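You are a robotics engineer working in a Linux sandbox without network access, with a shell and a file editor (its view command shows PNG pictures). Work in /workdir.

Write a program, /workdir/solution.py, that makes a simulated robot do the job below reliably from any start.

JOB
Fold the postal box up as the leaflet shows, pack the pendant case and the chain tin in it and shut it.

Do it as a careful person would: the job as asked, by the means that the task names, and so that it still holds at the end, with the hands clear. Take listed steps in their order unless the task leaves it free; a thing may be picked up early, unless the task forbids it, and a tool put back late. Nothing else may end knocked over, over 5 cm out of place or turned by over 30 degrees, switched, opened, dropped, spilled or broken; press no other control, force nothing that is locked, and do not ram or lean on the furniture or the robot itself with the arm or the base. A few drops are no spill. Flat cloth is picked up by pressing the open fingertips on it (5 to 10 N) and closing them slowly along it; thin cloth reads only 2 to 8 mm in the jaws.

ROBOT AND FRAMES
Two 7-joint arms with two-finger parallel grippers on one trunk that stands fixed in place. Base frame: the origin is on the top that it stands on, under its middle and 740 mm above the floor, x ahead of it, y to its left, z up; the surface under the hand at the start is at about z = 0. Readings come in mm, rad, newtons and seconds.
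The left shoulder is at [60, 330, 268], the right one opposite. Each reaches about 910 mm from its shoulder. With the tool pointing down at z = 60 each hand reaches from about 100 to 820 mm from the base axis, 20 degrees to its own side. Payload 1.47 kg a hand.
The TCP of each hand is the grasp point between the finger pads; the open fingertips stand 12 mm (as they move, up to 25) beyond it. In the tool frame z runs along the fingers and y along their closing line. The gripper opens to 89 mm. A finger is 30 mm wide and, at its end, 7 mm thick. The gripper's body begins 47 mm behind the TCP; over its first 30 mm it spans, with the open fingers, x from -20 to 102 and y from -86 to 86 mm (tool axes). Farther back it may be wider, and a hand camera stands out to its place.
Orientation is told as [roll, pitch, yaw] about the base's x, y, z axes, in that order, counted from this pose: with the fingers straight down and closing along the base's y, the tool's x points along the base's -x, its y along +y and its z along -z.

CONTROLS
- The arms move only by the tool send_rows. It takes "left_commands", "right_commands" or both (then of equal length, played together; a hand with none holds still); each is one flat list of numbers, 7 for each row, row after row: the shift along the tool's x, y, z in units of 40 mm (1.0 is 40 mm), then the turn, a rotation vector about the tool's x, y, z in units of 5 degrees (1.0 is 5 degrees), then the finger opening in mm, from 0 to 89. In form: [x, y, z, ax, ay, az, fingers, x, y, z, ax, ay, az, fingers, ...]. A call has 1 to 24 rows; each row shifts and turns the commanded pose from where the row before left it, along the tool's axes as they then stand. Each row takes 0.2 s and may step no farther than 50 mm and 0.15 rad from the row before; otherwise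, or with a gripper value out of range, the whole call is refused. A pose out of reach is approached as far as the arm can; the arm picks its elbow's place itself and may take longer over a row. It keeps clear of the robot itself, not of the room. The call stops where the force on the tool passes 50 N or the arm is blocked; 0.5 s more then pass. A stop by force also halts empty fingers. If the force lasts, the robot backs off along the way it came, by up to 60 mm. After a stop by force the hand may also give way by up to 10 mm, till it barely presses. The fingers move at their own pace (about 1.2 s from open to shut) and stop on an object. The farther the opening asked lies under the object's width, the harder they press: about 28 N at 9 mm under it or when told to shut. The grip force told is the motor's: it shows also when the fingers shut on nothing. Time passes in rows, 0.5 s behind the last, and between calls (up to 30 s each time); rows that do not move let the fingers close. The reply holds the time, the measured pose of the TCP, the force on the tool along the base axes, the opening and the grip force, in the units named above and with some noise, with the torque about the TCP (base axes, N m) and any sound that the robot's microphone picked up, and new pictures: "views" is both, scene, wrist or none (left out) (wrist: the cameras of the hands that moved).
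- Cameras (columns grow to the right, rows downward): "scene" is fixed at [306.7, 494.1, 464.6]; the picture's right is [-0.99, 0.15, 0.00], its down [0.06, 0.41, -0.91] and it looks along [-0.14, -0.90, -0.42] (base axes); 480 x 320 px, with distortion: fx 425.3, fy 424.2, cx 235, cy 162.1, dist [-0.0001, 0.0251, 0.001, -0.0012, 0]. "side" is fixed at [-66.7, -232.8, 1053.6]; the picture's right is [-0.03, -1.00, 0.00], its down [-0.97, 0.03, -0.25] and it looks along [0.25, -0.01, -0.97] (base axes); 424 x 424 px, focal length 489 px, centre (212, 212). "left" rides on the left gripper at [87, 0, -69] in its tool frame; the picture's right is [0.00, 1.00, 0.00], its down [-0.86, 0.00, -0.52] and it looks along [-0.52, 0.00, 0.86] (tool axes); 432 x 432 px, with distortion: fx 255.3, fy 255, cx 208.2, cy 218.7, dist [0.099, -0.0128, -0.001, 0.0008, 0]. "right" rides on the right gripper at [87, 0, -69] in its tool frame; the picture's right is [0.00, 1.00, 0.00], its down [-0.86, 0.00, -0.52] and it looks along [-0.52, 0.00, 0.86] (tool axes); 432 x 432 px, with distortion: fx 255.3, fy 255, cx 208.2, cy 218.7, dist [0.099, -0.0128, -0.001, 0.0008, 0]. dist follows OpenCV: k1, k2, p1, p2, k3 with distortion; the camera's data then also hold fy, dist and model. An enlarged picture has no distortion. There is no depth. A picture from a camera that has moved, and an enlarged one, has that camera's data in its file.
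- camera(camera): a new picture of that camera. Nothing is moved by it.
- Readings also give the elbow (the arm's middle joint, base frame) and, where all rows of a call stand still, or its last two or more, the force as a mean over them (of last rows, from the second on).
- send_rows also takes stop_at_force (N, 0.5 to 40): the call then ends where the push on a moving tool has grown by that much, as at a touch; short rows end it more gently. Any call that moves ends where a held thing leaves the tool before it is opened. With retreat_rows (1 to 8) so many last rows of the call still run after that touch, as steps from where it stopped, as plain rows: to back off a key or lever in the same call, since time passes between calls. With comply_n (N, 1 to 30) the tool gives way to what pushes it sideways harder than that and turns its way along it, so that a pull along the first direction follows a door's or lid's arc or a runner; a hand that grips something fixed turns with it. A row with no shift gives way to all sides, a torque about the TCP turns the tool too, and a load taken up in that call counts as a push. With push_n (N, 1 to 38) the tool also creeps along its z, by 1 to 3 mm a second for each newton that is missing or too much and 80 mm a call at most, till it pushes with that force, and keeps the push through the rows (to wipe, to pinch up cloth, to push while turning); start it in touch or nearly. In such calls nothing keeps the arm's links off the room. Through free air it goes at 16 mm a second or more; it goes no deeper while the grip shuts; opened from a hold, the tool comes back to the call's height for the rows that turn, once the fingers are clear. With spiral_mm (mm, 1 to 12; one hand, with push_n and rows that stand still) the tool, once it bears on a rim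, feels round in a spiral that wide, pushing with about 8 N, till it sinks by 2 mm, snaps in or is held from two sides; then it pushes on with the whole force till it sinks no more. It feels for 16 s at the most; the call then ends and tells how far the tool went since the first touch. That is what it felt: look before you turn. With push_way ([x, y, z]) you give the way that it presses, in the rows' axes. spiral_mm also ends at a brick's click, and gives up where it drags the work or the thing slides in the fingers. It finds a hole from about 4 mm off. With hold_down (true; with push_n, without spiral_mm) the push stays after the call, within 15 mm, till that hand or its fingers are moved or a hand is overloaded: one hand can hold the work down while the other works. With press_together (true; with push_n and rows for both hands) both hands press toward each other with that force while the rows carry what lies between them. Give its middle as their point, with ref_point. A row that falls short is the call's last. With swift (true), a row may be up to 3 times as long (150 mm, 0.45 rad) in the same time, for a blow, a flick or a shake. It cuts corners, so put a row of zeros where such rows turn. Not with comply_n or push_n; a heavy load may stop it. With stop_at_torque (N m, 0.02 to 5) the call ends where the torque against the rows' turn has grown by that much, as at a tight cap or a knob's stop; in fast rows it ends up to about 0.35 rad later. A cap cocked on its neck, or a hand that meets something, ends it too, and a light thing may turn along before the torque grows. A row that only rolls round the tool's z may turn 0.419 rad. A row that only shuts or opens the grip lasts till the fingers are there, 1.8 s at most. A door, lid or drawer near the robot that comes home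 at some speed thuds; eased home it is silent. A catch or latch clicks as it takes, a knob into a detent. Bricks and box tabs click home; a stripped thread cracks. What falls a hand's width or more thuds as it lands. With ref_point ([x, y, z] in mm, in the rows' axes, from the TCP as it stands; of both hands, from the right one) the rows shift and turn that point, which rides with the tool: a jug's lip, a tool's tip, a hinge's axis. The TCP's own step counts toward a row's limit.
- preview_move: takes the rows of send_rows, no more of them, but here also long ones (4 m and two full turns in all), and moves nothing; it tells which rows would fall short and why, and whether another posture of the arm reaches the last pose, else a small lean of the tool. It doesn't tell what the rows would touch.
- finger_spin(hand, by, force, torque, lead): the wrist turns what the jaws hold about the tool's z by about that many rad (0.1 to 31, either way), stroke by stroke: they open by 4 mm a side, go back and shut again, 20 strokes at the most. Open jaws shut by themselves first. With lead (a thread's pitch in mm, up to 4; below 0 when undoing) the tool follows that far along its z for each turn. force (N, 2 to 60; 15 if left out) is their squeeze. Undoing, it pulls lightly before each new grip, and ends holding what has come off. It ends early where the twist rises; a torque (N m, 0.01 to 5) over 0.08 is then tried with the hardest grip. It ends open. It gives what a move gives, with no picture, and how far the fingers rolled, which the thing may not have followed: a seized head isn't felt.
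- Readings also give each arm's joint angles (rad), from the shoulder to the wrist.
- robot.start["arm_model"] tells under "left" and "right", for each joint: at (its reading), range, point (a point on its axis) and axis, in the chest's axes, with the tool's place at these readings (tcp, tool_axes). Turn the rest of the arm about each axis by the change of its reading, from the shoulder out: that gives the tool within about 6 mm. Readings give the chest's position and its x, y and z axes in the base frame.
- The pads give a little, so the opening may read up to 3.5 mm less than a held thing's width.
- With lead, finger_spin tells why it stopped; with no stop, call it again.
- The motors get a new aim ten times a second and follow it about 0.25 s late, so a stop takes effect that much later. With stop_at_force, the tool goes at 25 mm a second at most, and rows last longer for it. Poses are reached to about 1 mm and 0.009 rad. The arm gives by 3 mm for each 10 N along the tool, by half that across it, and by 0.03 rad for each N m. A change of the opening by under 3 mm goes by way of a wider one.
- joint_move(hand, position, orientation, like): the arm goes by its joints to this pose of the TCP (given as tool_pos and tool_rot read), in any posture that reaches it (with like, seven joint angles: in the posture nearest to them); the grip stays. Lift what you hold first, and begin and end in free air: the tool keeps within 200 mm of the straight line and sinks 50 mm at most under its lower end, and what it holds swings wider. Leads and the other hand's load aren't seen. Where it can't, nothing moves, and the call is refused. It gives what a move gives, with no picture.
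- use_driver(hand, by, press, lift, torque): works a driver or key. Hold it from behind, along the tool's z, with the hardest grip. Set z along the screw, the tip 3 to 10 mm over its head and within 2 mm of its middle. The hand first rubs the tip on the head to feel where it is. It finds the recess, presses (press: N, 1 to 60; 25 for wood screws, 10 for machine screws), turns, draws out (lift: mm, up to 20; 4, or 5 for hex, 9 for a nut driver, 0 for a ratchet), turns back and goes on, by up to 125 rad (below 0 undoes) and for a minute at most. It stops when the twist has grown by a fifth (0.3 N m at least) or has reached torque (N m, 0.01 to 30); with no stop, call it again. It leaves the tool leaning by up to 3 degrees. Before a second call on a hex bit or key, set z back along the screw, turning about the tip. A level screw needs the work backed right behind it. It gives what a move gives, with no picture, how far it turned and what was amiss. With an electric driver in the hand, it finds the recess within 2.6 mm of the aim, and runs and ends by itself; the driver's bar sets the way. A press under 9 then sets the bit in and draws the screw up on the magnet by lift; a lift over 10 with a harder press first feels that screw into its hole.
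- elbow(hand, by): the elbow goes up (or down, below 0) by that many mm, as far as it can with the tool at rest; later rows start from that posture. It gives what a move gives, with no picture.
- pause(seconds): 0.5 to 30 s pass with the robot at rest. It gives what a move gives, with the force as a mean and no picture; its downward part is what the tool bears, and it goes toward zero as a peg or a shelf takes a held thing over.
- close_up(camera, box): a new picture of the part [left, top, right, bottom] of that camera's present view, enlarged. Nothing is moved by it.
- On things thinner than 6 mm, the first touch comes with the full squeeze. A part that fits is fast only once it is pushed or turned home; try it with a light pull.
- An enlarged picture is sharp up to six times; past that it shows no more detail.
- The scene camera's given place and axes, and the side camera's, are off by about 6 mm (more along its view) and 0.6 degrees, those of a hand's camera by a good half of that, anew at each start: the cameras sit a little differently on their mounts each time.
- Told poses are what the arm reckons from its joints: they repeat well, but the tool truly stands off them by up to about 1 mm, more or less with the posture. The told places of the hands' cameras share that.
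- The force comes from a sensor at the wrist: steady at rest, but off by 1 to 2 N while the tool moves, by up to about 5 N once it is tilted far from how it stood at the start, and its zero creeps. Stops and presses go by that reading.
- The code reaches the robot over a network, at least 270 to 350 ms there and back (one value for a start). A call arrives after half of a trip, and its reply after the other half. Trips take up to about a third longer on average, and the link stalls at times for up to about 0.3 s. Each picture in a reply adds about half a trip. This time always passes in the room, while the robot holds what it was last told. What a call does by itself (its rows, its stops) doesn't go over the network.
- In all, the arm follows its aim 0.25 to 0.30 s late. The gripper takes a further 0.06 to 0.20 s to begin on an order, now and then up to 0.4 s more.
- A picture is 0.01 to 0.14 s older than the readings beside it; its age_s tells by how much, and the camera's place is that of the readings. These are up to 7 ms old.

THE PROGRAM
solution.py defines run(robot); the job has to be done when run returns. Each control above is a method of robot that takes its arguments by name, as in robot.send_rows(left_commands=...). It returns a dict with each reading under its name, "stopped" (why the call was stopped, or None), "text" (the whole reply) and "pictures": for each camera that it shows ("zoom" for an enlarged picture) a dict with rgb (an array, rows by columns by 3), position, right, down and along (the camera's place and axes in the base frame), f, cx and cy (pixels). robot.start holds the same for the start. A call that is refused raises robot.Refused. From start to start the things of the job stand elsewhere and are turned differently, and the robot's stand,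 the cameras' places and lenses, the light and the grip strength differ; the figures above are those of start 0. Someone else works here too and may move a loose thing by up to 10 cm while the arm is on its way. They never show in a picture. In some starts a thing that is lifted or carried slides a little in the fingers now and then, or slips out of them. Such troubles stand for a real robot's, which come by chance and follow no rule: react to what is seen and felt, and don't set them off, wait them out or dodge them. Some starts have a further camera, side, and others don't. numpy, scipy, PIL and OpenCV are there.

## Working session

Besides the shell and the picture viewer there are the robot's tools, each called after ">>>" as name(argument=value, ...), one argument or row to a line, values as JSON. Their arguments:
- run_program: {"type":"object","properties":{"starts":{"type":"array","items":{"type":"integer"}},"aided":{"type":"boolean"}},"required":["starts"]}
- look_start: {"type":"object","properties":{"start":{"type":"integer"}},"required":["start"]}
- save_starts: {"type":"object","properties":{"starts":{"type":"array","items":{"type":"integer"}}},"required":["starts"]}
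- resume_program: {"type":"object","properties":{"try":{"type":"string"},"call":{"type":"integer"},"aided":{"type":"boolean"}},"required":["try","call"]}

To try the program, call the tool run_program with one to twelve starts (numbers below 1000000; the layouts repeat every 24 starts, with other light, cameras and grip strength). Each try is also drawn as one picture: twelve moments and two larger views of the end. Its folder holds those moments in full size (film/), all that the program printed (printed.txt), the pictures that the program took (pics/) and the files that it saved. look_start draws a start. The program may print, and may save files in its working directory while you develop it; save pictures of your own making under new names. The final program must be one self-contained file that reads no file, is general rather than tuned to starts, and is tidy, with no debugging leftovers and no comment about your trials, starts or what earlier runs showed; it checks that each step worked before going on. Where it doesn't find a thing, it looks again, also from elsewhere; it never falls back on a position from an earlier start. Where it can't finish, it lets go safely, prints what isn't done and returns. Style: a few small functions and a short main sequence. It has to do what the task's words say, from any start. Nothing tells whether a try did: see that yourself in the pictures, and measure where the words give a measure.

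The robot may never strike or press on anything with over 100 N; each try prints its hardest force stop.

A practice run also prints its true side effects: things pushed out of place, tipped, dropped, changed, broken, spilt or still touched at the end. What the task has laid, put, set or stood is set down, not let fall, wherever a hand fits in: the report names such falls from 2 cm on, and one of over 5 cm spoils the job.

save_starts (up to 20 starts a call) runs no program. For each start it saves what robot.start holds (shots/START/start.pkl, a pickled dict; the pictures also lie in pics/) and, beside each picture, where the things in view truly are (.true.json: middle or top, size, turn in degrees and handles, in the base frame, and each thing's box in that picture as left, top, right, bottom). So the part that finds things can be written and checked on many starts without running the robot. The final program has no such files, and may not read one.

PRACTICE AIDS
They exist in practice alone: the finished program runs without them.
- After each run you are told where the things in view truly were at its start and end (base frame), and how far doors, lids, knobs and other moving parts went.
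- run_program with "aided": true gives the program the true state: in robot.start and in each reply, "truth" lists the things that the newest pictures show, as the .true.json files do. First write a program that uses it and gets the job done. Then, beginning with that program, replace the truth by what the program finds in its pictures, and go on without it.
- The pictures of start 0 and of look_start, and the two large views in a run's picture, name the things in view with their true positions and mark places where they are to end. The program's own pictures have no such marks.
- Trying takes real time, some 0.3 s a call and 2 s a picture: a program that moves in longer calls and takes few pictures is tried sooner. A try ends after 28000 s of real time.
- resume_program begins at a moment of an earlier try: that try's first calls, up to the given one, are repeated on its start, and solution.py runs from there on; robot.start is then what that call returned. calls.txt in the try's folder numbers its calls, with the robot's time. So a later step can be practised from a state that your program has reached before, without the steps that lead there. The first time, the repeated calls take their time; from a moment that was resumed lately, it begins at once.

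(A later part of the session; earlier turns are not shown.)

```bash
cd /workdir; cat src/5_steps.py
```

```text
# ---------------------------------------------------------------- the steps, in the frame of the box

HOVER = 115.0
PAD = 15.5
# The outer profile of a finger: thickness against distance from its end.
FINGER = np.array([(0, 0), (3, 0), (6, 3), (13, 10), (13, 40)], float)
SIDE_NAME = {1: "right", -1: "left"}


def above(pose, height=HOVER):
    return pose.moved(UP * (height - pose.tip[2]))


def on_card(spot, axes, height=CARD):
    """Shut fingers whose lowest edge rests on a level surface."""
    return Pose(np.r_[spot[:2], height + abs(axes[2, 0]) * 15 + abs(axes[2, 1]) * 3.5], axes)


def hold(hand, pose, load, way=None):
    """Comes to a pose from above, or by the given way, and presses there."""
    hand.move(way[:1] if way else [above(pose)])
    hand.move((way or []) + [pose.moved(UP * 8)], step=12 if way else 25)
    hand.tare()
    hand.move([pose, pose.bearing(0.75 * load)], step=4)
    hand.check_support(load[2] / 3 - 3)
    hand.press(load)


def let_go(hand, pose):
    hand.move([pose.moved(UP), pose.moved(UP * 12)], step=8)
    hand.move([pose.moved(UP * 12 - pose.axes[:, 2] * 100)])


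def behind(crease, out, distance, lean, toward, camera):
    """A fingertip on the card in line with a fold; the headings count from the one away from the fold."""
    return on_card(crease - heading(out) * distance, tool(out + 180 + camera, lean, out + 180 + toward))


def hold_behind(hand, crease, out, **holding):
    pose = behind(crease, out, **holding)
    hold(hand, pose, UP * 32 - heading(out) * 4)
    return pose


def hold_lid(hand, crease, out, **holding):
    """Eases the raised lid down onto the table, as the empty box rocks back with it, and holds it there.
    Returns the way that lets it up again."""
    pose, pivot = behind(crease, out, **holding), np.array([0, 71.6, 0])
    arc = [Pose(pivot + turn(heading(0), angle) @ (pose.tip + UP * 3 - pivot), turn(heading(0), angle / 2) @ pose.axes) for angle in (10, 22, 34, 46)]
    arc.append(arc[-1].moved(-60 * arc[-1].axes[:, 2]))
    hold(hand, pose, UP * 32 - heading(out) * 4, arc[::-1])
    return [pose.moved(UP), pose.moved(UP * 6)] + arc


def lift_edge(hand, crease, out, width, preload, angle, sag=0.0, finger=None):
    """Raises a panel, unless it is up already, by the friction of a fingertip pressed against its edge;
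    a panel that bends gets shorter by `sag` mm a degree. A `finger` other than the side of the shut ones is
    a pose about its touching point. Returns the pose function of that point: distance from the crease, and height."""
    outward, weighed = heading(out), finger is None
    finger = finger or Pose(outward * PAD, tool(out))

    def at(distance, height):
        return finger.moved(crease + outward * distance + UP * height)

    def lifting(a):
        radial, tangent = outward * cos(a) + UP * sin(a), UP * cos(a) - outward * sin(a)
        reach = width - sag * a
        return at(reach * cos(a) + 1.5 * sin(a), table + reach * sin(a)).moved(extra).bearing(radial * preload - tangent * 210 / width)

    hand.move([at(width + 8, HOVER)])
    for _ in range(3):
        hand.move([at(width + 8, 10)], step=25)
        hand.tare()
        hand.move([at(width + 8, 0).bearing(UP * 5)], step=4)
        tip, force = hand.feel()
        table, load = tip[2] - finger.tip[2] - (force[2] < 1.5), UP * 2.5 + outward * preload
        hand.move([at(width + 4, table).bearing(UP * 2.5), at(width, table).bearing(UP * 2.5 + outward * 1.5),
                   at(width, table).bearing(load)], step=4)
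        extra = hand.press(load + outward)
        error, _, ridden = (hand.feel()[0] - at(width, table).tip) @ tool(out) * [1, 1, -1]
        if error > 7 or table > 2.5 or ridden > 2:
            raise Upset("the fingertip missed the edge")
        if error < -7:
            hand.move([at(width + 6, 3)], step=8)
            return at
        hand.move([lifting(a) for a in np.linspace(0, angle, 9)[1:]], step=max(6, width / 10))
        force = hand.feel()[1]
        crease = crease + outward * error
        hand.move([at(width * cos(angle) + 7, width * sin(angle) - 4), at(width + 6, width * sin(angle) - 12)], step=12)
        if force @ outward > preload + 4.5:
            raise Upset("the panel does not bend at its crease")
        if np.linalg.norm(force) > 2.5 or not weighed:
            return at
        preload += 1.5
    raise Upset("the edge slips off the fingertip")


def stand_up(hand, crease, out, width):
    """Lifts a short panel, gets under it and pushes it upright."""
    at, outward = lift_edge(hand, crease, out, width, 11, 38), heading(out)
    hand.move([at(width + 6, 3), at(width - 1, 3).bearing(outward * 7), at(width * 0.92, 12).bearing(outward * 7),
               at(width * 0.75, 21).bearing(outward * 5), at(width * 0.4, 25), at(0, 26)], step=6)
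    return at


def overfold(hand, at, out, radius, angle, last_load):
    """Bends an upright panel on, so that it springs back to upright."""
    arc = [at(radius * cos(a) - 1.5 * sin(a), 1.5 + radius * sin(a) - 1.5 * cos(a)) for a in np.r_[125:angle:15, angle]]
    hand.move([pose.bearing(heading(out) * 2 + UP * 2) for pose in arc[:-1]] + [arc[-1].bearing(last_load)], step=6)


def fold_side(work, aid, side, along, **holding):
    out = 90 - 90 * side
    crease = np.array([86.5 * side, along, 0])
    held = hold_behind(aid, crease, out, **holding)
    at = stand_up(work, crease, out, 51.5)
    overfold(work, at, out, 38, 151, heading(out) * 4 + UP * 12)
    work.wait(9)
    work.move([at(30, 26), at(30, HOVER)], step=15)
    let_go(aid, held)


def pinch(hand, pose, opening):
    hand.move([above(pose.opened(opening))])
    hand.move([above(pose.opened(opening), 65)])
    hand.move([pose.opened(opening)], step=12)
    hand.grip(0)


def unpinch(hand, pose, opening):
    hand.grip(opening)
    hand.move([above(pose.opened(opening))], step=25)


def fold_ear(work, aid, side, end, lean, camera):
    """One hand pinches the side while the other sweeps its ear round, nearly flat against it."""
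    held = Pose(np.array([86.5 * side, (22 * sin(lean) / cos(lean) - 46) * end, 30]), tool(-90 * end, lean, -90 * end))
    axes = tool(90 * end + camera, 8, 90 * end)

    def pushing(angle):
        ear = np.array([-side * sin(angle), end * cos(angle), 0])
        ahead = np.array([-side * cos(angle), -end * sin(angle), 0])
        back = 1.5 + 13 * abs(ahead @ axes[:, 1]) + PAD * abs(ahead @ axes[:, 0])
        return Pose(np.array([86.5 * side, 68.3 * end, 16]) + 38 * ear - back * ahead, axes)

    pinch(aid, held, 50)
    work.move([above(pushing(-95))])
    work.move([above(pushing(-95), 65)])
    work.move([pushing(-95)], step=12)
    work.check_free()
    work.move([pushing(a) for a in np.r_[-75, -55, -30:170:15, 170]], step=7)
    work.move([pushing(a) for a in range(150, 45, -15)], step=12)
    work.move([above(pushing(60))], step=25)
    unpinch(aid, held, 50)


def raise_front(work, aid, flip, slant, lean, camera):
    """The far edge is lifted a little; then the pad of a slanting finger gets under the wall and stands it up."""
    crease, outward = np.array([0, -71.6, 0]), heading(-90)

    def at(distance, height, part=1.0):
        tip = crease + outward * (distance - 38 * cos(slant)) + UP * (height + 38 * sin(slant))
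        return Pose(tip, tool(-90 + (flip + 90) * part, slant * part, -90), 76)

    def under(angle):
        radial, tangent = outward * cos(angle) + UP * sin(angle), UP * cos(angle) - outward * sin(angle)
        ramp = max(90 - slant, angle)
        spot = 53 * radial - 1.5 * tangent + UP * 1.5 - 10 * (outward * cos(ramp) + UP * sin(ramp))
        return at(spot @ outward, spot[2]).bearing(radial * 2 - tangent * 5)

    held = hold_behind(aid, crease, -90, distance=107.6, lean=lean, toward=0, camera=camera)
    lift_edge(work, crease, -90, 107.4, 8, 42, sag=0.06)
    work.move([at(150, 70, 1 / 3), at(135, 70, 2 / 3), at(118, 60)])
    work.move([at(118, 5)], step=20)
    work.move([at(60, 4)] + [under(angle) for angle in (15, 25, 35, 45, 55, 70, 80, 89)], step=6)
    away = under(55).moved(-110 * under(55).axes[:, 2])
    work.move([under(70).moved(0), under(55).moved(0), away], step=15)
    let_go(aid, held)


def roll_front(work, aid, flip, lean, camera):
    """Open fingers roll the inner wall over the ears, pinch the double wall and press its tabs home.
    The pinch strokes upward, which eases the tabs over the floor."""

    def at(inward, height, tilt, grip):
        tip = np.array([0, -71.6 + inward - grip / 2 * cos(tilt), height - grip / 2 * sin(tilt)])
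        return Pose(tip, tool(flip, tilt, -90), grip)

    def along(angle):
        return np.array([-cos(angle), sin(angle)])

    def touching(wall, bend, distance):
        normal = along(wall + bend + 90)
        profile = FINGER @ [[cos(25), sin(25)], [-sin(25), cos(25)]]
        spot = [0, 1.5] + 51.6 * along(wall) + 6.8 * along(wall + 0.7 * bend) + distance * along(wall + bend) - 1.5 * normal
        return at(*(spot - profile[np.argmax(profile @ normal)]), 25, 50)

    held = hold_behind(aid, np.array([0, -71.6, 0]), -90, distance=107.6, lean=lean, toward=0, camera=camera)
    work.move([above(at(-112, 60, 25, 50), 150)])
    work.move([at(-112, 60, 25, 50)], step=25)
    roll = (45, 15, 34), (58, 18, 34), (70, 22, 34), (80, 28, 34), (84, 42, 37), (82, 58, 40), (81, 74, 41), (80, 90, 41)
    work.move([touching(*angles) for angles in roll] + [at(37, 52, 20, 48), at(35, 40, 14, 44)], step=5, swing=2.3)
    nearer = held.moved([0, -29, 0])
    aid.move([held.moved(UP * 5), nearer.moved(UP * 5), nearer], step=10)
    aid.move([nearer.bearing(UP * 28)], step=4)
    aid.press(UP * 28)
    work.move([at(31, 30, 9, 37), at(28, 20, 4, 33), at(27, 9, 0, 29)], step=5, swing=2.3)
    wall = Pose(np.array([0, -68.2, 16]), tool(flip))
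    for _ in range(4):
        work.move([wall.moved([0, 6, -6]), wall.bearing([0, 5, -9])], step=1.6)
        if work.width() < 12:
            break
        work.grip(work.width() + 5)
        work.move([at(work.width() - 3, 9, 0, work.width())], step=5)
    work.move([wall], step=4)
    work.grip(0)
    work.check_width(12, 6)
    let_go(aid, nearer)
    work.move([wall.moved(-2 * UP).bearing(UP * 12)], step=4)
    work.grip(30)
    work.move([above(wall.opened(30), 75)], step=25)
    top = Pose(np.array([0, -66, WALL_TOP]), tool(flip))
    work.grip(0)
    work.move([top.moved(UP * 7)])
    work.move([top, top.bearing(UP * 28)], step=2.5)
    work.move([top.moved(UP * 2), above(top)], step=15)


def fold_wing(work, aid, side, **holding):
    out = 90 - 90 * side
    crease = np.array([82 * side, 202, 0])
    way_up = hold_lid(aid, crease, out, **holding)
    at = stand_up(work, crease, out, 43)
    overfold(work, at, out, 33, 168, heading(out) + UP * 4)
    work.wait(2)
    work.move([at(-10, 35), at(25, 35), at(25, HOVER)], step=15)
    aid.move(way_up, step=9)


def fold_flap(work, aid, **holding):
    """The flap is bent only to upright: what springs back of it keeps the lid shut."""
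    crease = np.array([0, 255.7, 0])
    way_up = hold_lid(aid, crease, 90, **holding)
    at = stand_up(work, crease, 90, 42.8)
    work.move([at(35, 26), at(35, HOVER)], step=15)
    aid.move(way_up, step=9)


def front_edge(inward, height, lean):
    """Shut fingers that lean out over the front wall, given by their inner edge."""
    axes = tool(-90, lean, -90)
    return Pose(np.array([0, inward, height]) + PAD * axes[:, 0], axes)


def raise_back(work, aid, flip, **holding):
    """The far edge is lifted a little, so that a slanting finger gets under it. Then the flap is pinched
    and swung up, under a pull that keeps the lid in line with the back wall."""
    crease = np.array([0, 71.6, 0])

    def radial(angle):
        return np.array([0, cos(angle), sin(angle)])

    def pad(distance, angle, lean, grip=30, depth=0):
        tip = crease + distance * radial(angle) + grip / 2 * radial(180 - lean) - depth * radial(90 - lean)
        return Pose(tip, tool(flip, lean, 90), grip)

    def taut(angle):
        return pad(reach - (angle - 45) / 25, angle, min(90 - angle, 38), 0).bearing(-6 * radial(angle) - 1.5 * radial(angle + 90))

    held = hold_behind(aid, crease, 90, **holding)
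    finger = pad(0, 0, 14).moved(-crease)
    crease = lift_edge(work, crease, 90, 226.9, 9, 38, sag=0.03, finger=finger)(0, 1.5).tip - finger.tip
    work.move([pad(236, 0.5, 38)], step=20)
    work.move([pad(227 - 0.085 * angle, angle, 38, depth=17) for angle in (4, 12, 20, 28, 35, 42)], step=12)
    work.tare()
    work.grip(0)
    work.check_width(4, 2.5)
    work.press(-6 * radial(45))
    reach = np.linalg.norm(work.feel()[0] - crease)
    work.move([taut(a) for a in range(50, 87, 6)], step=14)
    work.move([taut(a).moved(0) for a in (76, 66, 56, 47)], step=20)
    work.grip(30)
    work.move([pad(275, 43, 35)], step=15)
    let_go(aid, held)


def shut_lid(work, aid, flip):
    """One hand brings the lid over and straddles the back corner; the other tucks the flap in."""
    back_crease, lid_crease = np.array([71.6, 1.5]), np.array([71.6, 52.6])

    def at(spot, lean):
        return Pose(np.array([0, spot[0] + 40 * cos(lean), spot[1] - 40 * sin(lean)]), tool(flip, lean, 90), 80)

    def under(crease, distance, angle):
        normal = np.array([sin(angle), -cos(angle)])
        profile = FINGER[:4] @ [[-cos(38), sin(38)], [sin(38), cos(38)]]
        touching = profile[3 if angle < 60 else np.argmin(profile @ normal)]
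        return at(crease + distance * heading(angle)[:2] + 1.5 * normal - touching, 38)

    def lid(ajar, load=(0, 0, 0)):
        lean = min(38, ajar + 15)
        spot = 73.6 - 80 * cos(lean)
        return at((spot, 52.6 + (1.5 + (71.6 - spot) * sin(ajar)) / cos(ajar)), lean).bearing(load)

    def flap(ajar, bend, distance, lean, load=(0, 0, 0)):
        a, b = 180 - ajar, 180 - ajar + bend
        spot = lid_crease + 133.1 * heading(a)[:2] + distance * heading(b)[:2] + 1.5 * heading(b - 90)[:2]
        return front_edge(*spot, lean).bearing(load)

    held = front_edge(-70.2 + 31 * cos(35), WALL_TOP + 31 * sin(35), 35)
    hold(aid, held, np.array([0, -1, 22]))
    work.move([above(under(back_crease, 250, 30), 215)])
    work.move([under(back_crease, *spot) for spot in ((250, 30), (195, 27), (171, 30))], step=15)
    work.move([under(back_crease, *spot) for spot in ((171, 42), (166, 55), (158, 68), (152, 82))]
              + [under(lid_crease, *spot) for spot in ((100, 97), (97, 112))], step=10)
    work.move([under(lid_crease, 93, 127), under(lid_crease, 88, 137)], step=6)
    aid.move([held, held.moved(UP * 4), front_edge(-115, 80, 35), front_edge(-120, 125, 35)], step=10)
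    work.move([lid(32, (0, 1, 2)), lid(25, (0, 1, 2))], step=5)
    aid.move([flap(25, 25, 36, 35)], step=10)
    aid.move([flap(25, 45, 34, 35), flap(25, 62, 33, 33, (0, -1, 1)), flap(25, 80, 33, 28, (0, -3, 1))], step=5)
    tuck = (0, -3, 0)
    work.move([lid(24, (0, 2, 1))], step=4, partner=[flap(24, 95, 33, 22, tuck), flap(24, 108, 33, 15, tuck)])
    work.move([lid(19, (0, 2.5, 2))], step=3, partner=[flap(19, 108, 29, 15, tuck)])
    work.move([lid(14, (0, 2.5, 4))], step=3, partner=[flap(14, 104, 17, 15, tuck)])
    work.move([lid(12, (0, 0, 3))], step=4, partner=[front_edge(-80, 70, 15)])
    aid.move([front_edge(-110, HOVER, 15)], step=20)
    work.move([lid(ajar, (0, 1, 5)) for ajar in (8, 4, 2)], step=3)
    work.move([lid(3), at((2, 66), 15), at((20, 130), 15)], step=8)


def press_lid(work, aid, camera, lean, along):
    """A fingertip that bridges lid and front wall brings the lid down flush."""
    pose = on_card((along, -60), tool(camera, lean), WALL_TOP)
    work.move([above(pose)])
    work.move([pose.moved(UP * 22)], step=20)
    work.move([pose, pose.bearing(UP * 16)], step=3)
    work.move([pose.moved(UP * 3), above(pose)], step=15)


def grasp(spot, floor, camera, lean, width):
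    """Fingers that hold a thing which lies on this floor."""
    return on_card(spot, tool(camera, lean, camera), floor + 4)._replace(grip=width)


def pick_up(work, aid, floor, **grasping):
    pose = grasp((0, 0), floor, **grasping)
    wide = pose.opened(pose.grip + 24)
    work.move([above(wide)])
    work.move([wide.moved(UP * 24)], step=20)
    work.lower(wide)
    excess = work.feel()[0][2] - pose.tip[2]
    if excess > 12:
        raise Upset("a finger came down on something")
    work.move([wide.moved(UP * max(excess - 2, 0))])
    work.clasp(pose.grip)
    work.move([above(pose, 80)], step=15)
    work.check_width(pose.grip, 6)


def set_down(work, aid, spot, floor, **grasping):
    """Lowers a held thing till it lies on the floor, and lets it go."""
    pose = grasp(spot, floor, **grasping)
    work.move([above(pose, 85)])
    work.move([pose.moved(UP * 22)], step=15)
    work.lower(pose.moved(-6 * UP))
    work.check_width(pose.grip, 6)
    work.grip(pose.grip + 14)
    work.move([above(pose.opened(pose.grip + 14))], step=20)


def drag(work, aid, pose, places):
    """A fingertip pressed on the flat blank draws it along, though not all the way."""
    hold(work, pose, UP * 8)
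    work.move([pose.seen_from(place).bearing(UP * 8 - 4 * unit(places[-1])) for place in places], step=12)
    work.move([above(pose.seen_from(places[-1]))], step=20)


def nudge(work, aid, pose, places):
    """A fingertip on the table pushes an edge of the flat blank round."""
    clear = pose.moved(10 * pose.axes[:, 0] * np.sign(pose.axes[:, 0] @ pose.tip))
    work.move([above(clear)])
    work.move([clear.moved(UP * 10)], step=25)
    work.tare()
    work.move([clear.bearing(UP * 4)], step=4)
    work.move([pose.seen_from(place).bearing(UP * 3) for place in places], step=8)
    work.move([clear.moved(UP * 2).seen_from(places[-1]), above(clear.seen_from(places[-1]))], step=15)


def slide(work, aid, pose, places):
    """Takes the box through these places by a wall that stands."""
    pinch(work, pose, 45)
    work.check_width(7, 5.5)
    work.move([pose.moved(UP / 2).seen_from(place) for place in places], step=16, swing=4)
    unpinch(work, pose.seen_from(places[-1]), 45)


# A step has ways to be done, the angles that it leaves, the least angles that show it done,
# the angles that cannot change any more once it is done, and those that the box passes through meanwhile.
Step = namedtuple("Step", "name act options result proof locks passing thing", defaults=({}, {}, None))
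RAISED, ROCKED, UPRIGHT = {"back wall": 36, "lid": 8}, {"floor": 42, "back wall": 42, "lid": 0}, {"back wall": 87}
STEEP = [dict(lean=lean, camera=0) for lean in (27, 35)]


def varied(options, **choices):
    return [{**option, **dict(zip(choices, values))} for values in product(*choices.values()) for option in options]


def holds(*distances):
    leans = [dict(lean=lean, toward=toward) for lean, toward in ((20, 0), (0, 0), (22, 45), (22, -45), (25, 85), (25, -85), (32, 0))]
    return varied(leans, distance=distances, camera=(0, 45, -45, 90, -90, 130, -130))


def packing(thing):
    """The step that puts a thing into the box, by the grasps that fit between its walls."""
    spot, rim = (38 * thing.slot, 2), box_points({"left side": 90, "right side": 90, "front wall": 90, "wall top": 90, "inner wall": 90, **RAISED})
    grasps = varied([dict(width=thing.width)], lean=(0, -15, 12, -28, 20, 26), camera=(0, 180) if len(thing.yaws) > 1 else (0, 180, 30, -30, 150, -150))
    grasps = [way for way in grasps if gaps_between(hand_at(grasp(spot, CARD, **way)), (rim, np.zeros(len(rim)))).min() > 2]
    return Step(thing.name, partial(set_down, spot=spot, floor=CARD), grasps, {}, {}, thing=thing)


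SIDES = [Step(f"{name} side", partial(fold_side, side=side), varied(holds(108, 130), along=(0, 35, -35)),
              {f"{name} side": 90, f"{name} front ear": -25, f"{name} back ear": -25}, {f"{name} side": 78}) for side, name in SIDE_NAME.items()]
EARS = [Step(f"{name} {word} ear", partial(fold_ear, side=side, end=end), varied([{}], lean=(15, 25), camera=(0, 30, -30, 60, -60)),
             {f"{name} {word} ear": 85}, {f"{name} {word} ear": 50})
        for side, name in SIDE_NAME.items() for end, word in ((-1, "front"), (1, "back"))]
FRONT = Step("front wall", raise_front, varied(STEEP, flip=(0, -180), slant=(35, 28)), {"front wall": 45, "wall top": 14, "inner wall": 2}, {"front wall": 28})
ROLL = Step("inner wall", roll_front, varied(STEEP, flip=(0, 180)), {"front wall": 90, "wall top": 90, "inner wall": 90},
            {"front wall": 75, "wall top": 40, "inner wall": 60},
            {"front wall": 89.5, "wall top": 93, "inner wall": 86, **{f"{name} {part}": 90 for name in HANDS for part in ("side", "front ear")}})
BACK = Step("back wall", raise_back, varied(holds(62, 82), flip=(0, 180)), RAISED, {"back wall": 18}, passing=UPRIGHT)
WINGS = [Step(f"{name} wing", partial(fold_wing, side=side), holds(110, 128), {f"{name} wing": 90}, {f"{name} wing": 78}, passing=ROCKED)
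         for side, name in SIDE_NAME.items()]
FLAP = Step("flap", fold_flap, holds(80, 100), {"flap": 45}, {"flap": 28}, passing=ROCKED)
SHUT = Step("lid", shut_lid, varied([{}], flip=(0, 180)), {"back wall": 87, "lid": 91, "flap": 88}, {"back wall": 78, "lid": 78},
            {"flap": 88, **{f"{name} {part}": 90 for name in HANDS for part in ("wing", "back ear")}}, UPRIGHT)
FLUSH = Step("lid's edge", press_lid, varied([{}], lean=(0, 15, -15, 30, -30), along=(0, 35, -35), camera=(-90, 90)), {"lid": 92}, {"lid": 86})
STAGES = [SIDES, EARS, [FRONT], [ROLL], [BACK], WINGS, [FLAP], [packing(thing) for thing in THINGS], [SHUT], [FLUSH]]
```

```bash
cd /workdir; cat src/6_plan.py src/7_drive.py
```

```text
# ---------------------------------------------------------------- planning

FLOOR_SPOTS = [(50, -40, 0), (-50, -40, 0), (50, 95, 0), (-50, 95, 0)]


class Sketch:
    """Stands in for a hand and notes the poses that a step would take it through."""

    def __init__(self):
        self.poses, self.company, self.partner = [], [], None

    def move(self, poses, partner=(), **_):
        for hand, way in ((self, poses), (self.partner, partner)):
            for pose in way:
                hand.poses.append(pose)
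                hand.company.append(max(len(hand.partner.poses) - 1, 0))

    def lower(self, pose):
        self.move([pose])

    def grip(self, opening):
        self.move([self.poses[-1].opened(opening)])

    def width(self):
        return self.poses[-1].grip

    def feel(self):
        return self.poses[-1].tip, np.asarray(self.poses[-1].load)

    def press(self, load):
        return np.zeros(3)

    def ignore(self, *_):
        pass

    tare = wait = clasp = check_width = check_support = check_free = ignore


def thin_out(poses):
    """A few poses that span them all, and for each pose the number of the nearest of those."""
    balls = np.array([hand_at(pose)[0] for pose in poses])
    apart = np.linalg.norm(balls[:, None] - balls, axis=-1).max(axis=-1)
    kept = [int(apart.max(axis=1).argmax())]
    while apart[kept].min(axis=0).max() > 22:
        kept.append(int(apart[kept].min(axis=0).argmax()))
    return [poses[k] for k in kept], apart[kept].argmin(axis=0)


Draft = namedtuple("Draft", "option firsts tracks pairs loaded entry holder hand_gap")


def draft(act, option):
    """What one way of doing a step asks of the working hand and of the aiding one."""
    work, aid = Sketch(), Sketch()
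    work.partner, aid.partner = aid, work
    act(work, aid, **option)
    used = [hand for hand in (work, aid) if hand.poses]
    tracks, nearest = zip(*(thin_out(hand.poses) for hand in used))
    pairs = set()
    if aid.poses:
        pairs = set(enumerate(work.company)) | {(i, j) for j, i in enumerate(aid.company)}
    hand_gap = min((gaps_between(hand_at(work.poses[i]), hand_at(aid.poses[j])).min() for i, j in pairs), default=99)
    loaded = [pose.tip for hand in used for pose in hand.poses if pose.load[2] > 10]
    holder = [hand_at(pose) for pose in aid.poses if pose.load[2] > 10 and pose.tip[2] < 20]
    entry = [hand_at(pose) for pose in aid.poses[:3] if holder]
    return Draft(option, [hand.poses[0] for hand in used], tracks, {(nearest[0][i], nearest[1][j]) for i, j in pairs},
                 loaded, entry, holder, hand_gap)


DRAFTS = {}


def drafts(step):
    key = step.name, repr(step.options)
    if key not in DRAFTS:
        DRAFTS[key] = [d for d in (draft(step.act, option) for option in step.options) if d.hand_gap > 8]
    return DRAFTS[key]


def track_slack(room, hand, track, places, least):
    """For each place of the box, how many mm a hand has to spare all along a track."""
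    slack = np.full(len(places), 99.0)
    for pose in track:
        live = np.flatnonzero(slack >= least)
        joints, spare = solve(hand, pose.seen_from(places[live]))
        slack[live] = np.minimum(slack[live], spare * 250)
        fits = slack[live] >= least
        gap = room.arm_gap(hand, body(hand, joints[fits], pose.grip))
        slack[live[fits]] = np.minimum(slack[live[fits]], gap)
    return slack


def track_bodies(hand, track, places):
    return [body(hand, solve(hand, pose.seen_from(places))[0], pose.grip) for pose in track]


def arms_gap(plan, hand, places):
    """Least gap between the two arms during a step; the hands' own gap is settled in the draft."""
    work, aid = (track_bodies(h, track, places) for h, track in zip((hand, OTHER[hand]), plan.tracks))
    least = np.full(len(places), 99.0)
    for i, j in plan.pairs:
        gaps = gaps_between(work[i], aid[j])
        gaps[:, ARM_PARTS:, ARM_PARTS:] = 99
        least = np.minimum(least, gaps.min(axis=(1, 2)))
    return least


def walls(angles):
    """The raised part of the box's rim, as balls without size."""
    rim = shape(angles)[1]
    return rim[rim[:, 2] > 8], np.zeros((rim[:, 2] > 8).sum())


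def fitting(step, angles):
    """The drafts of a step whose holding hand has room between the walls."""
    before, during = walls(angles), walls({**angles, **step.passing})
    return [plan for plan in drafts(step) if all(gaps_between(balls, rim).min(initial=0) > -5
                                                 for hands, rim in ((plan.entry, before), (plan.holder, during)) for balls in hands)]


def step_slack(room, step, angles, places, least, enough, barred=()):
    """For each place of the box, the slack of the best way to do a step there, and that way."""
    best, ways, known = np.full(len(places), -99.0), [None] * len(places), {}
    room_slack = np.where(room.box_gap(places, {**angles, **step.result}) >= 2, 99.0, -99.0)
    if step.passing:
        room_slack[room.box_gap(places, {**angles, **step.passing}) < 2] = -99
    for plan, hand in product(fitting(step, angles), HANDS):
        if (step.name, repr(plan.option), hand) in barred:
            continue
        slack = np.minimum(room_slack, room.bearing(places, plan.loaded or [(0, 0, 0)]) - 24 * bool(plan.holder))
        for h, track in zip((hand, OTHER[hand]), plan.tracks):
            key = h, b"".join(pose.tip.tobytes() + pose.axes.tobytes() for pose in track)
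            values = known.setdefault(key, np.full(len(places), np.nan))
            new = np.isnan(values) & (slack >= least) & (best < enough)
            if new.any():
                values[new] = track_slack(room, h, track, places[new], least)
            slack = np.minimum(slack, np.nan_to_num(values, nan=-99))
        better = np.flatnonzero((slack >= least) & (slack > best + 2) & (best < enough))
        if plan.pairs and len(better):
            slack[better] = np.minimum(slack[better], arms_gap(plan, hand, places[better]))
        for k in better[slack[better] > best[better] + 2]:
            best[k], ways[k] = slack[k], (plan, hand)
    return best, ways


Handle = namedtuple("Handle", "act hand pose")
# The flat blank's middle and its radius of friction, and spots on its right edge with their outward headings.
BLANK_MIDDLE, BLANK_RADIUS = np.array([0, 48, 0]), 144
EDGE_SPOTS = (125, 202, 0), (71.5, 277, 15.7), (136, -88, 0), (83, -155, 0), (110, -127, -90)


def handles(angles):
    """The ways to move the open box: by a pinch on a wall that stands, or else by a fingertip pressed on the blank."""
    spots = [((86.5 * side, 0, 30), 90) for side, name in SIDE_NAME.items() if 70 < angles.get(f"{name} side", 0) < 110]
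    if min(angles.get("front wall", 0), angles.get("inner wall", 0)) > 80:
        spots.append(((0, -68.2, 28), 0))
    poses = [Pose(np.array(spot), tool(camera + flip, lean, camera + flip))
             for (spot, camera), flip, lean in product(spots, (0, 180), (0, 18, -18))]
    if poses:
        return [Handle(slide, hand, pose) for pose, hand in product(poses, HANDS)]
    spots = (0, 0), (0, 190), (0, 97), (0, -50), (0, -105), (65, 0), (-65, 0)
    poses = [on_card(spot, tool(camera, lean, camera)) for spot, camera, lean in product(spots, (0, 90, 180, 270), (0, 22))]
    return [Handle(drag, hand, pose) for pose, hand in product(poses, HANDS)]


def turning(room, place, angle):
    """The handle with the most room that turns the flat blank by this angle, and the places on the way; or None."""
    best, most = None, 12
    for (x, y, out), side in product(EDGE_SPOTS, (1, -1)):
        spot, out = np.array([side * x, y, 0]), 90 + side * (out - 90)
        lever = (spot - BLANK_MIDDLE) @ heading(out + 90)
        pivot = BLANK_MIDDLE - heading(out + 90) * BLANK_RADIUS ** 2 / lever
        yaws = place[2] + np.linspace(0, angle, abs(angle) // 5 + 2)
        places = to_base(place, pivot[None]) - turn(UP, yaws) @ pivot + UP * yaws[:, None]
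        gap = min(room.box_gap(places, {}).min(), room.bearing(places, FLOOR_SPOTS + [spot]).min(), 25)
        for hand, flip, lean in product(HANDS, (0, 180), (0, 20, -20)) if lever * angle > 0 else ():
            pose = on_card(spot + PAD * heading(out), tool(out + flip, lean, out + 90), 0)
            slack = min(gap, track_slack(room, hand, [pose, above(pose)], places, 0).min()) - abs(lean) / 5
            if slack > most:
                best, most = (Handle(nudge, hand, pose), places), slack
    return best


class Roads:
    """The cheapest ways to slide the box from its place to every other place on a lattice."""

    def __init__(self, room, place, angles, least):
        self.handles = handles(angles)
        self.turns = turns = self.handles[0].act is slide
        pitch = 20 if turns else 10
        axes = [p + pitch * np.arange(min(np.ceil((low - p) / pitch), 0) - 1, max((high - p) // pitch, 0) + 2)
                for p, low, high in ((place[0], 60, 520), (place[1], -560, 560))]
        lattice = np.stack(np.meshgrid(*axes, place[2] + 7.5 * np.arange(48 if turns else 1), indexing="ij"), -1)
        box_gap = self.box_gaps(room, lattice, angles, place)
        number = np.where(box_gap > -99, np.cumsum(box_gap > -99).reshape(box_gap.shape) - 1, -1)
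        self.places, box_gap = lattice[number >= 0], box_gap[number >= 0]
        overhang = np.clip(-room.bearing(self.places, np.vstack(shape(angles)[0])), 0, 100)
        count, links = len(self.places), list(self.neighbours(number, pitch))
        starts, ends, lengths = (np.concatenate(part) for part in zip(*links))
        rows, columns, costs = [], [], []
        for layer, handle in enumerate(self.handles, 1):
            track = [handle.pose.opened(45 * turns), above(handle.pose.opened(45 * turns))]
            slack = track_slack(room, handle.hand, track, self.places, least)
            if not turns:
                slack = np.minimum(slack, room.bearing(self.places, [handle.pose.tip]) - 20)
            toll = 1 + overhang / 100 + np.clip(35 - box_gap, 0, 35) ** 2 / 70 + np.clip(20 - slack, 0, 20) / 10
            open_, held = (slack[starts] >= least) & (slack[ends] >= least), np.flatnonzero(slack >= least)
            rows += [starts[open_] + layer * count, held]
            columns += [ends[open_] + layer * count, held + layer * count]
            costs += [(lengths * (toll[starts] + toll[ends]) / 2)[open_], np.full(len(held), 120 + 100 * (handle.pose.axes[2, 2] > -0.99))]
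        size = count * (len(self.handles) + 1)
        graph = sparse.csr_matrix((np.concatenate(costs), (np.concatenate(rows), np.concatenate(columns))), (size, size))
        here = np.linalg.norm(self.places - place, axis=1).argmin()
        cost, self.before = dijkstra(graph, directed=False, indices=here, return_predecessors=True)
        self.cost, self.box_gap = cost[:count], box_gap

    @staticmethod
    def box_gaps(room, lattice, angles, place):
        """The box's gap at each place of the lattice; -99 where it may not be."""
        places = lattice.reshape(-1, 3)
        gaps = np.full(len(places), -99.0)
        live = room.bearing(places, FLOOR_SPOTS) >= min(5, room.bearing(place, FLOOR_SPOTS) - 1)
        least = np.minimum(6, room.box_gap(place, angles) - 1 + np.linalg.norm(places[:, :2] - place[:2], axis=1) / 20)
        live[live] = room.things_gap(to_base(places[live], np.vstack(shape(angles)[0])[::3])).min(axis=1) >= least[live]
        for part in np.array_split(np.flatnonzero(live), 20):
            gaps[part] = room.box_gap(places[part], angles)
        gaps = np.where(gaps >= least, gaps, -99).reshape(lattice.shape[:3])
        gaps[[0, -1]], gaps[:, [0, -1]] = -99, -99
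        return gaps

    @staticmethod
    def neighbours(number, pitch):
        for move in product((-1, 0, 1), (-1, 0, 1), (-1, 0, 1) if number.shape[2] > 1 else (0,)):
            if move > (0, 0, 0):
                beside = np.roll(number, move, axis=(0, 1, 2))
                both = (number >= 0) & (beside >= 0)
                yield number[both], beside[both], np.full(both.sum(), np.linalg.norm(np.multiply(move, (pitch, pitch, 22))))

    def apart(self, places, target):
        """How far places are from a target, in what the handles can make good."""
        turned = (places[..., 2] - target[2] + 180) % 360 - 180
        return np.hypot(np.linalg.norm((places - target)[..., :2], axis=-1), 2 * turned * self.turns)

    def legs(self, goal):
        """The way to one place, as handles with the places that each takes the box through."""
        chain = [goal]
        while self.before[chain[-1]] >= 0:
            chain.append(self.before[chain[-1]])
        legs, last = [], 0
        for layer, index in (divmod(node, len(self.places)) for node in chain[::-1]):
            if layer and not last:
                legs.append((self.handles[layer - 1], []))
            if layer:
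                legs[-1][1].append(self.places[index])
            last = layer
        return legs


def dead_end(room, stage, angles, place):
    """Whether the box, folded as far as it can be at this place, is shut off from the rest of its stage."""
    rest = [step for step in stage if step_slack(room, step, angles, place[None], 3, 3)[0][0] < 3]
    for step in stage:
        angles = angles if step in rest else {**angles, **step.result}
    return bool(rest) and best_place(room, Roads(room, place, angles, 3), [rest], angles, 3, ()) is None


def best_place(room, roads, stages, angles, least, barred):
    """The number of the reachable place at which the most of the coming steps can be done, or None."""
    live = np.flatnonzero(np.isfinite(roads.cost) & (roads.cost > 0) & (roads.box_gap >= min(least, 10)))
    slack, done, later = np.full(len(roads.places), 40.0), 0, angles
    for stage in stages:
        if len(live) > 4000:
            live = live[np.linspace(0, len(live) - 1, 4000).astype(int)]
        slacks = np.array([step_slack(room, step, later, roads.places[live], least, 25, barred)[0] for step in stage])
        count = (slacks >= least).sum(axis=0)
        if not count.any():
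            break
        slack[live] = np.minimum(slack[live], np.where(slacks >= least, slacks, 99).min(axis=0))
        live, done = live[count == count.max()], done + count.max()
        if count.max() < len(stage):
            break
        for step in stage:
            later = {**later, **step.result}
    while done and len(live):
        goal = live[np.argmin(roads.cost[live] - 30 * np.minimum(slack[live], 25))]
        if roads.turns or not dead_end(room, stages[0], angles, roads.places[goal]):
            return goal
        live = live[roads.apart(roads.places[live], roads.places[goal]) > 100]
    return None
# ---------------------------------------------------------------- driving the arms

Aim = namedtuple("Aim", "tcp axes grip")
MOST_ROWS = 24


def spin_between(start, goal):
    return Rotation.from_matrix(start.axes.T @ goal.axes).as_rotvec(degrees=True)


def spread_out(start, goals, step, swing):
    """One aim for each row, leading through the goals by at most `step` mm and `swing` degrees a row."""
    aims = []
    for goal in goals:
        shift, spin = goal.tcp - start.tcp, spin_between(start, goal)
        count = int(np.ceil(max(np.linalg.norm(shift) / step, np.linalg.norm(spin) / swing, 1) - 1e-6))
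        aims += [Aim(start.tcp + shift * part, start.axes @ Rotation.from_rotvec(spin * part, degrees=True).as_matrix(), goal.grip)
                 for part in np.arange(1, count + 1) / count]
        start = goal
    return aims


class Arms:
    """Moves the arms in the base frame, and keeps what they were last told and what they last read."""

    def __init__(self, robot):
        self.robot, self.reading = robot, robot.start
        self.aims = {hand: self.measured(hand) for hand in HANDS}
        self.carrier = None

    def read(self, hand, what):
        return np.array(self.reading[f"{hand}_{what}"], float)

    def measured(self, hand):
        axes = Rotation.from_euler("xyz", self.read(hand, "tool_rot")).as_matrix() @ TOOL_DOWN
        return Aim(self.read(hand, "tool_pos"), axes, float(np.clip(self.read(hand, "opening"), 0, 89)))

    def pose(self, hand):
        tcp, axes, grip = self.measured(hand)
        return Pose(tcp + axes[:, 2] * tip_length(grip), axes, grip)

    def call(self, control, **arguments):
        """Runs one control and tells why it stopped; after a stop the arms aim at where they are."""
        try:
            self.reading = getattr(self.robot, control)(**arguments)
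        except self.robot.Refused as refusal:
            raise Upset(f"a move was refused: {refusal}") from None
        stopped = self.reading["stopped"]
        if stopped:
            self.aims = {hand: self.measured(hand)._replace(grip=self.aims[hand].grip) for hand in HANDS}
        return stopped

    def send(self, rows, **options):
        """Sends one call of aims, equally many for each hand."""
        for hand, aims in rows.items():
            starts, self.aims[hand] = [self.aims[hand]] + aims, aims[-1]
            options[f"{hand}_commands"] = [float(number) for start, aim in zip(starts, aims) for number in (
                *start.axes.T @ (aim.tcp - start.tcp) / 40, *spin_between(start, aim) / 5, aim.grip * (hand != self.carrier))]
        return self.call("send_rows", views="none", **options)

    def follow(self, ways, step=40, swing=7.5):
        """Leads the hands through their aims. Card that slips out of a loose pinch is no reason to give up."""
        slips = 0
        while ways:
            rows = {hand: spread_out(self.aims[hand], way, step, swing) for hand, way in ways.items()}
            done = min(max(map(len, rows.values())), MOST_ROWS)
            ends = {hand: rows[hand][-1] if hand in rows else self.aims[hand] for hand in HANDS}
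            stopped = self.send({hand: (aims + aims[-1:] * done)[:done] for hand, aims in rows.items()})
            ways = {hand: aims[done:] for hand, aims in rows.items() if aims[done:]}
            if stopped:
                slips += 1
                if "held thing" not in stopped or self.carrier or slips > 3:
                    raise Upset(stopped)
                lead = max(rows, key=lambda hand: len(rows[hand]))
                done = 1 + np.argmin([np.linalg.norm(aim.tcp - self.aims[lead].tcp) for aim in rows[lead][:done]])
                ways = {hand: rows.get(hand, [])[done:] or [ends[hand]] for hand in HANDS}

    def grip(self, hand, opening):
        self.follow({hand: [self.aims[hand]._replace(grip=opening)]})

    def swing(self, hand, tcp, axes, joints):
        """Takes an arm by its joints to a pose in free air; if the robot will not, by rows along the same way."""
        goal, orientation = Aim(tcp, axes, self.aims[hand].grip), Rotation.from_matrix(axes @ TOOL_DOWN).as_euler("xyz")
        try:
            stopped = self.call("joint_move", hand=hand, position=tcp.tolist(), orientation=orientation.tolist(), like=joints.tolist())
        except Upset:
            way = zip(*link_frames(hand, np.linspace(self.read(hand, "joint angles"), joints, 10)[1:-1])[-1])
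            self.follow({hand: [Aim(*frame, goal.grip) for frame in way] + [goal]}, step=25)
            stopped = np.linalg.norm(self.measured(hand).tcp - tcp) > 8 and "the arm falls short"
        if stopped:
            raise Upset(stopped)
        self.aims[hand] = goal

    def stand_clear(self):
        """Loosens any pinch and lifts both hands off the work."""
        for hand in sorted(HANDS, key=lambda hand: -self.pose(hand).tip[2]):
            pose = self.pose(hand)
            if pose.tip[2] < HOVER - 25:
                if pose.grip > self.aims[hand].grip + 1.5 and hand != self.carrier:
                    self.grip(hand, min(pose.grip + 25, 89))
                    pose = pose._replace(grip=self.aims[hand].grip)
                self.follow({hand: [Aim(above(pose).tcp, pose.axes, self.aims[hand].grip)]}, step=12)


class Hand:
    """One hand as the steps use it: in the frame of the box or of a thing."""

    def __init__(self, arms, name, place):
        self.arms, self.name, self.place = arms, name, np.array(place, float)
        self.spin, self.zero = turn(UP, place[2]), np.zeros(3)

    def aim(self, pose, hand):
        pose = pose.seen_from(self.place)
        return Aim(pose.tcp - compliance(hand, self.arms.read(hand, "joint angles")) @ pose.load, pose.axes, pose.grip)

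    def move(self, poses, partner=(), **pace):
        """Goes through poses, pressing on as far as their loads bend the arm; the other hand may go along."""
        ways = {self.name: poses, OTHER[self.name]: partner}
        self.arms.follow({hand: [self.aim(pose, hand) for pose in way] for hand, way in ways.items() if way}, **pace)

    def lower(self, pose):
        """Goes to a pose, or till it touches something."""
        aims = spread_out(self.arms.aims[self.name], [self.aim(pose, self.name)], 4, 2)
        self.arms.send({self.name: aims[:MOST_ROWS]}, stop_at_force=4)

    def grip(self, opening):
        if self.arms.carrier == self.name:
            self.arms.carrier = None
        self.arms.grip(self.name, opening)

    def clasp(self, width):
        """Shuts on a thing of this width, and keeps shut till the next grip."""
        self.grip(0)
        self.check_width(width, 6)
        self.arms.carrier = self.name

    def width(self):
        return self.arms.pose(self.name).grip

    def check_width(self, width, tolerance):
        if abs(self.width() - width) > tolerance:
            raise Upset("the fingers do not hold what they should")

    def check_support(self, least):
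        if self.feel()[1][2] < least:
            raise Upset("the fingertip found nothing to press on")

    def check_free(self):
        if np.linalg.norm(self.arms.read(self.name, "force")) > 12:
            raise Upset("a finger came down on something")

    def tare(self):
        self.zero = self.arms.read(self.name, "force")

    def feel(self):
        """Where the fingertips are, and the force that they bear."""
        tip = self.arms.pose(self.name).tip - self.place * [1, 1, 0]
        return tip @ self.spin, (self.arms.read(self.name, "force") - self.zero) @ self.spin

    def press(self, load):
        """Corrects the aim till the tool bears this load, and tells by how much."""
        start = self.arms.aims[self.name].tcp
        for _ in range(3):
            missing = self.spin @ (load - self.feel()[1])
            if np.linalg.norm(missing) < 1.6 + np.linalg.norm(load) / 14:
                break
            aim, give = self.arms.aims[self.name], compliance(self.name, self.arms.read(self.name, "joint angles"))
            self.arms.follow({self.name: [aim._replace(tcp=aim.tcp - give @ missing)]}, step=4)
        return (self.arms.aims[self.name].tcp - start) @ self.spin

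    def wait(self, seconds):
        self.arms.call("pause", seconds=seconds)
```

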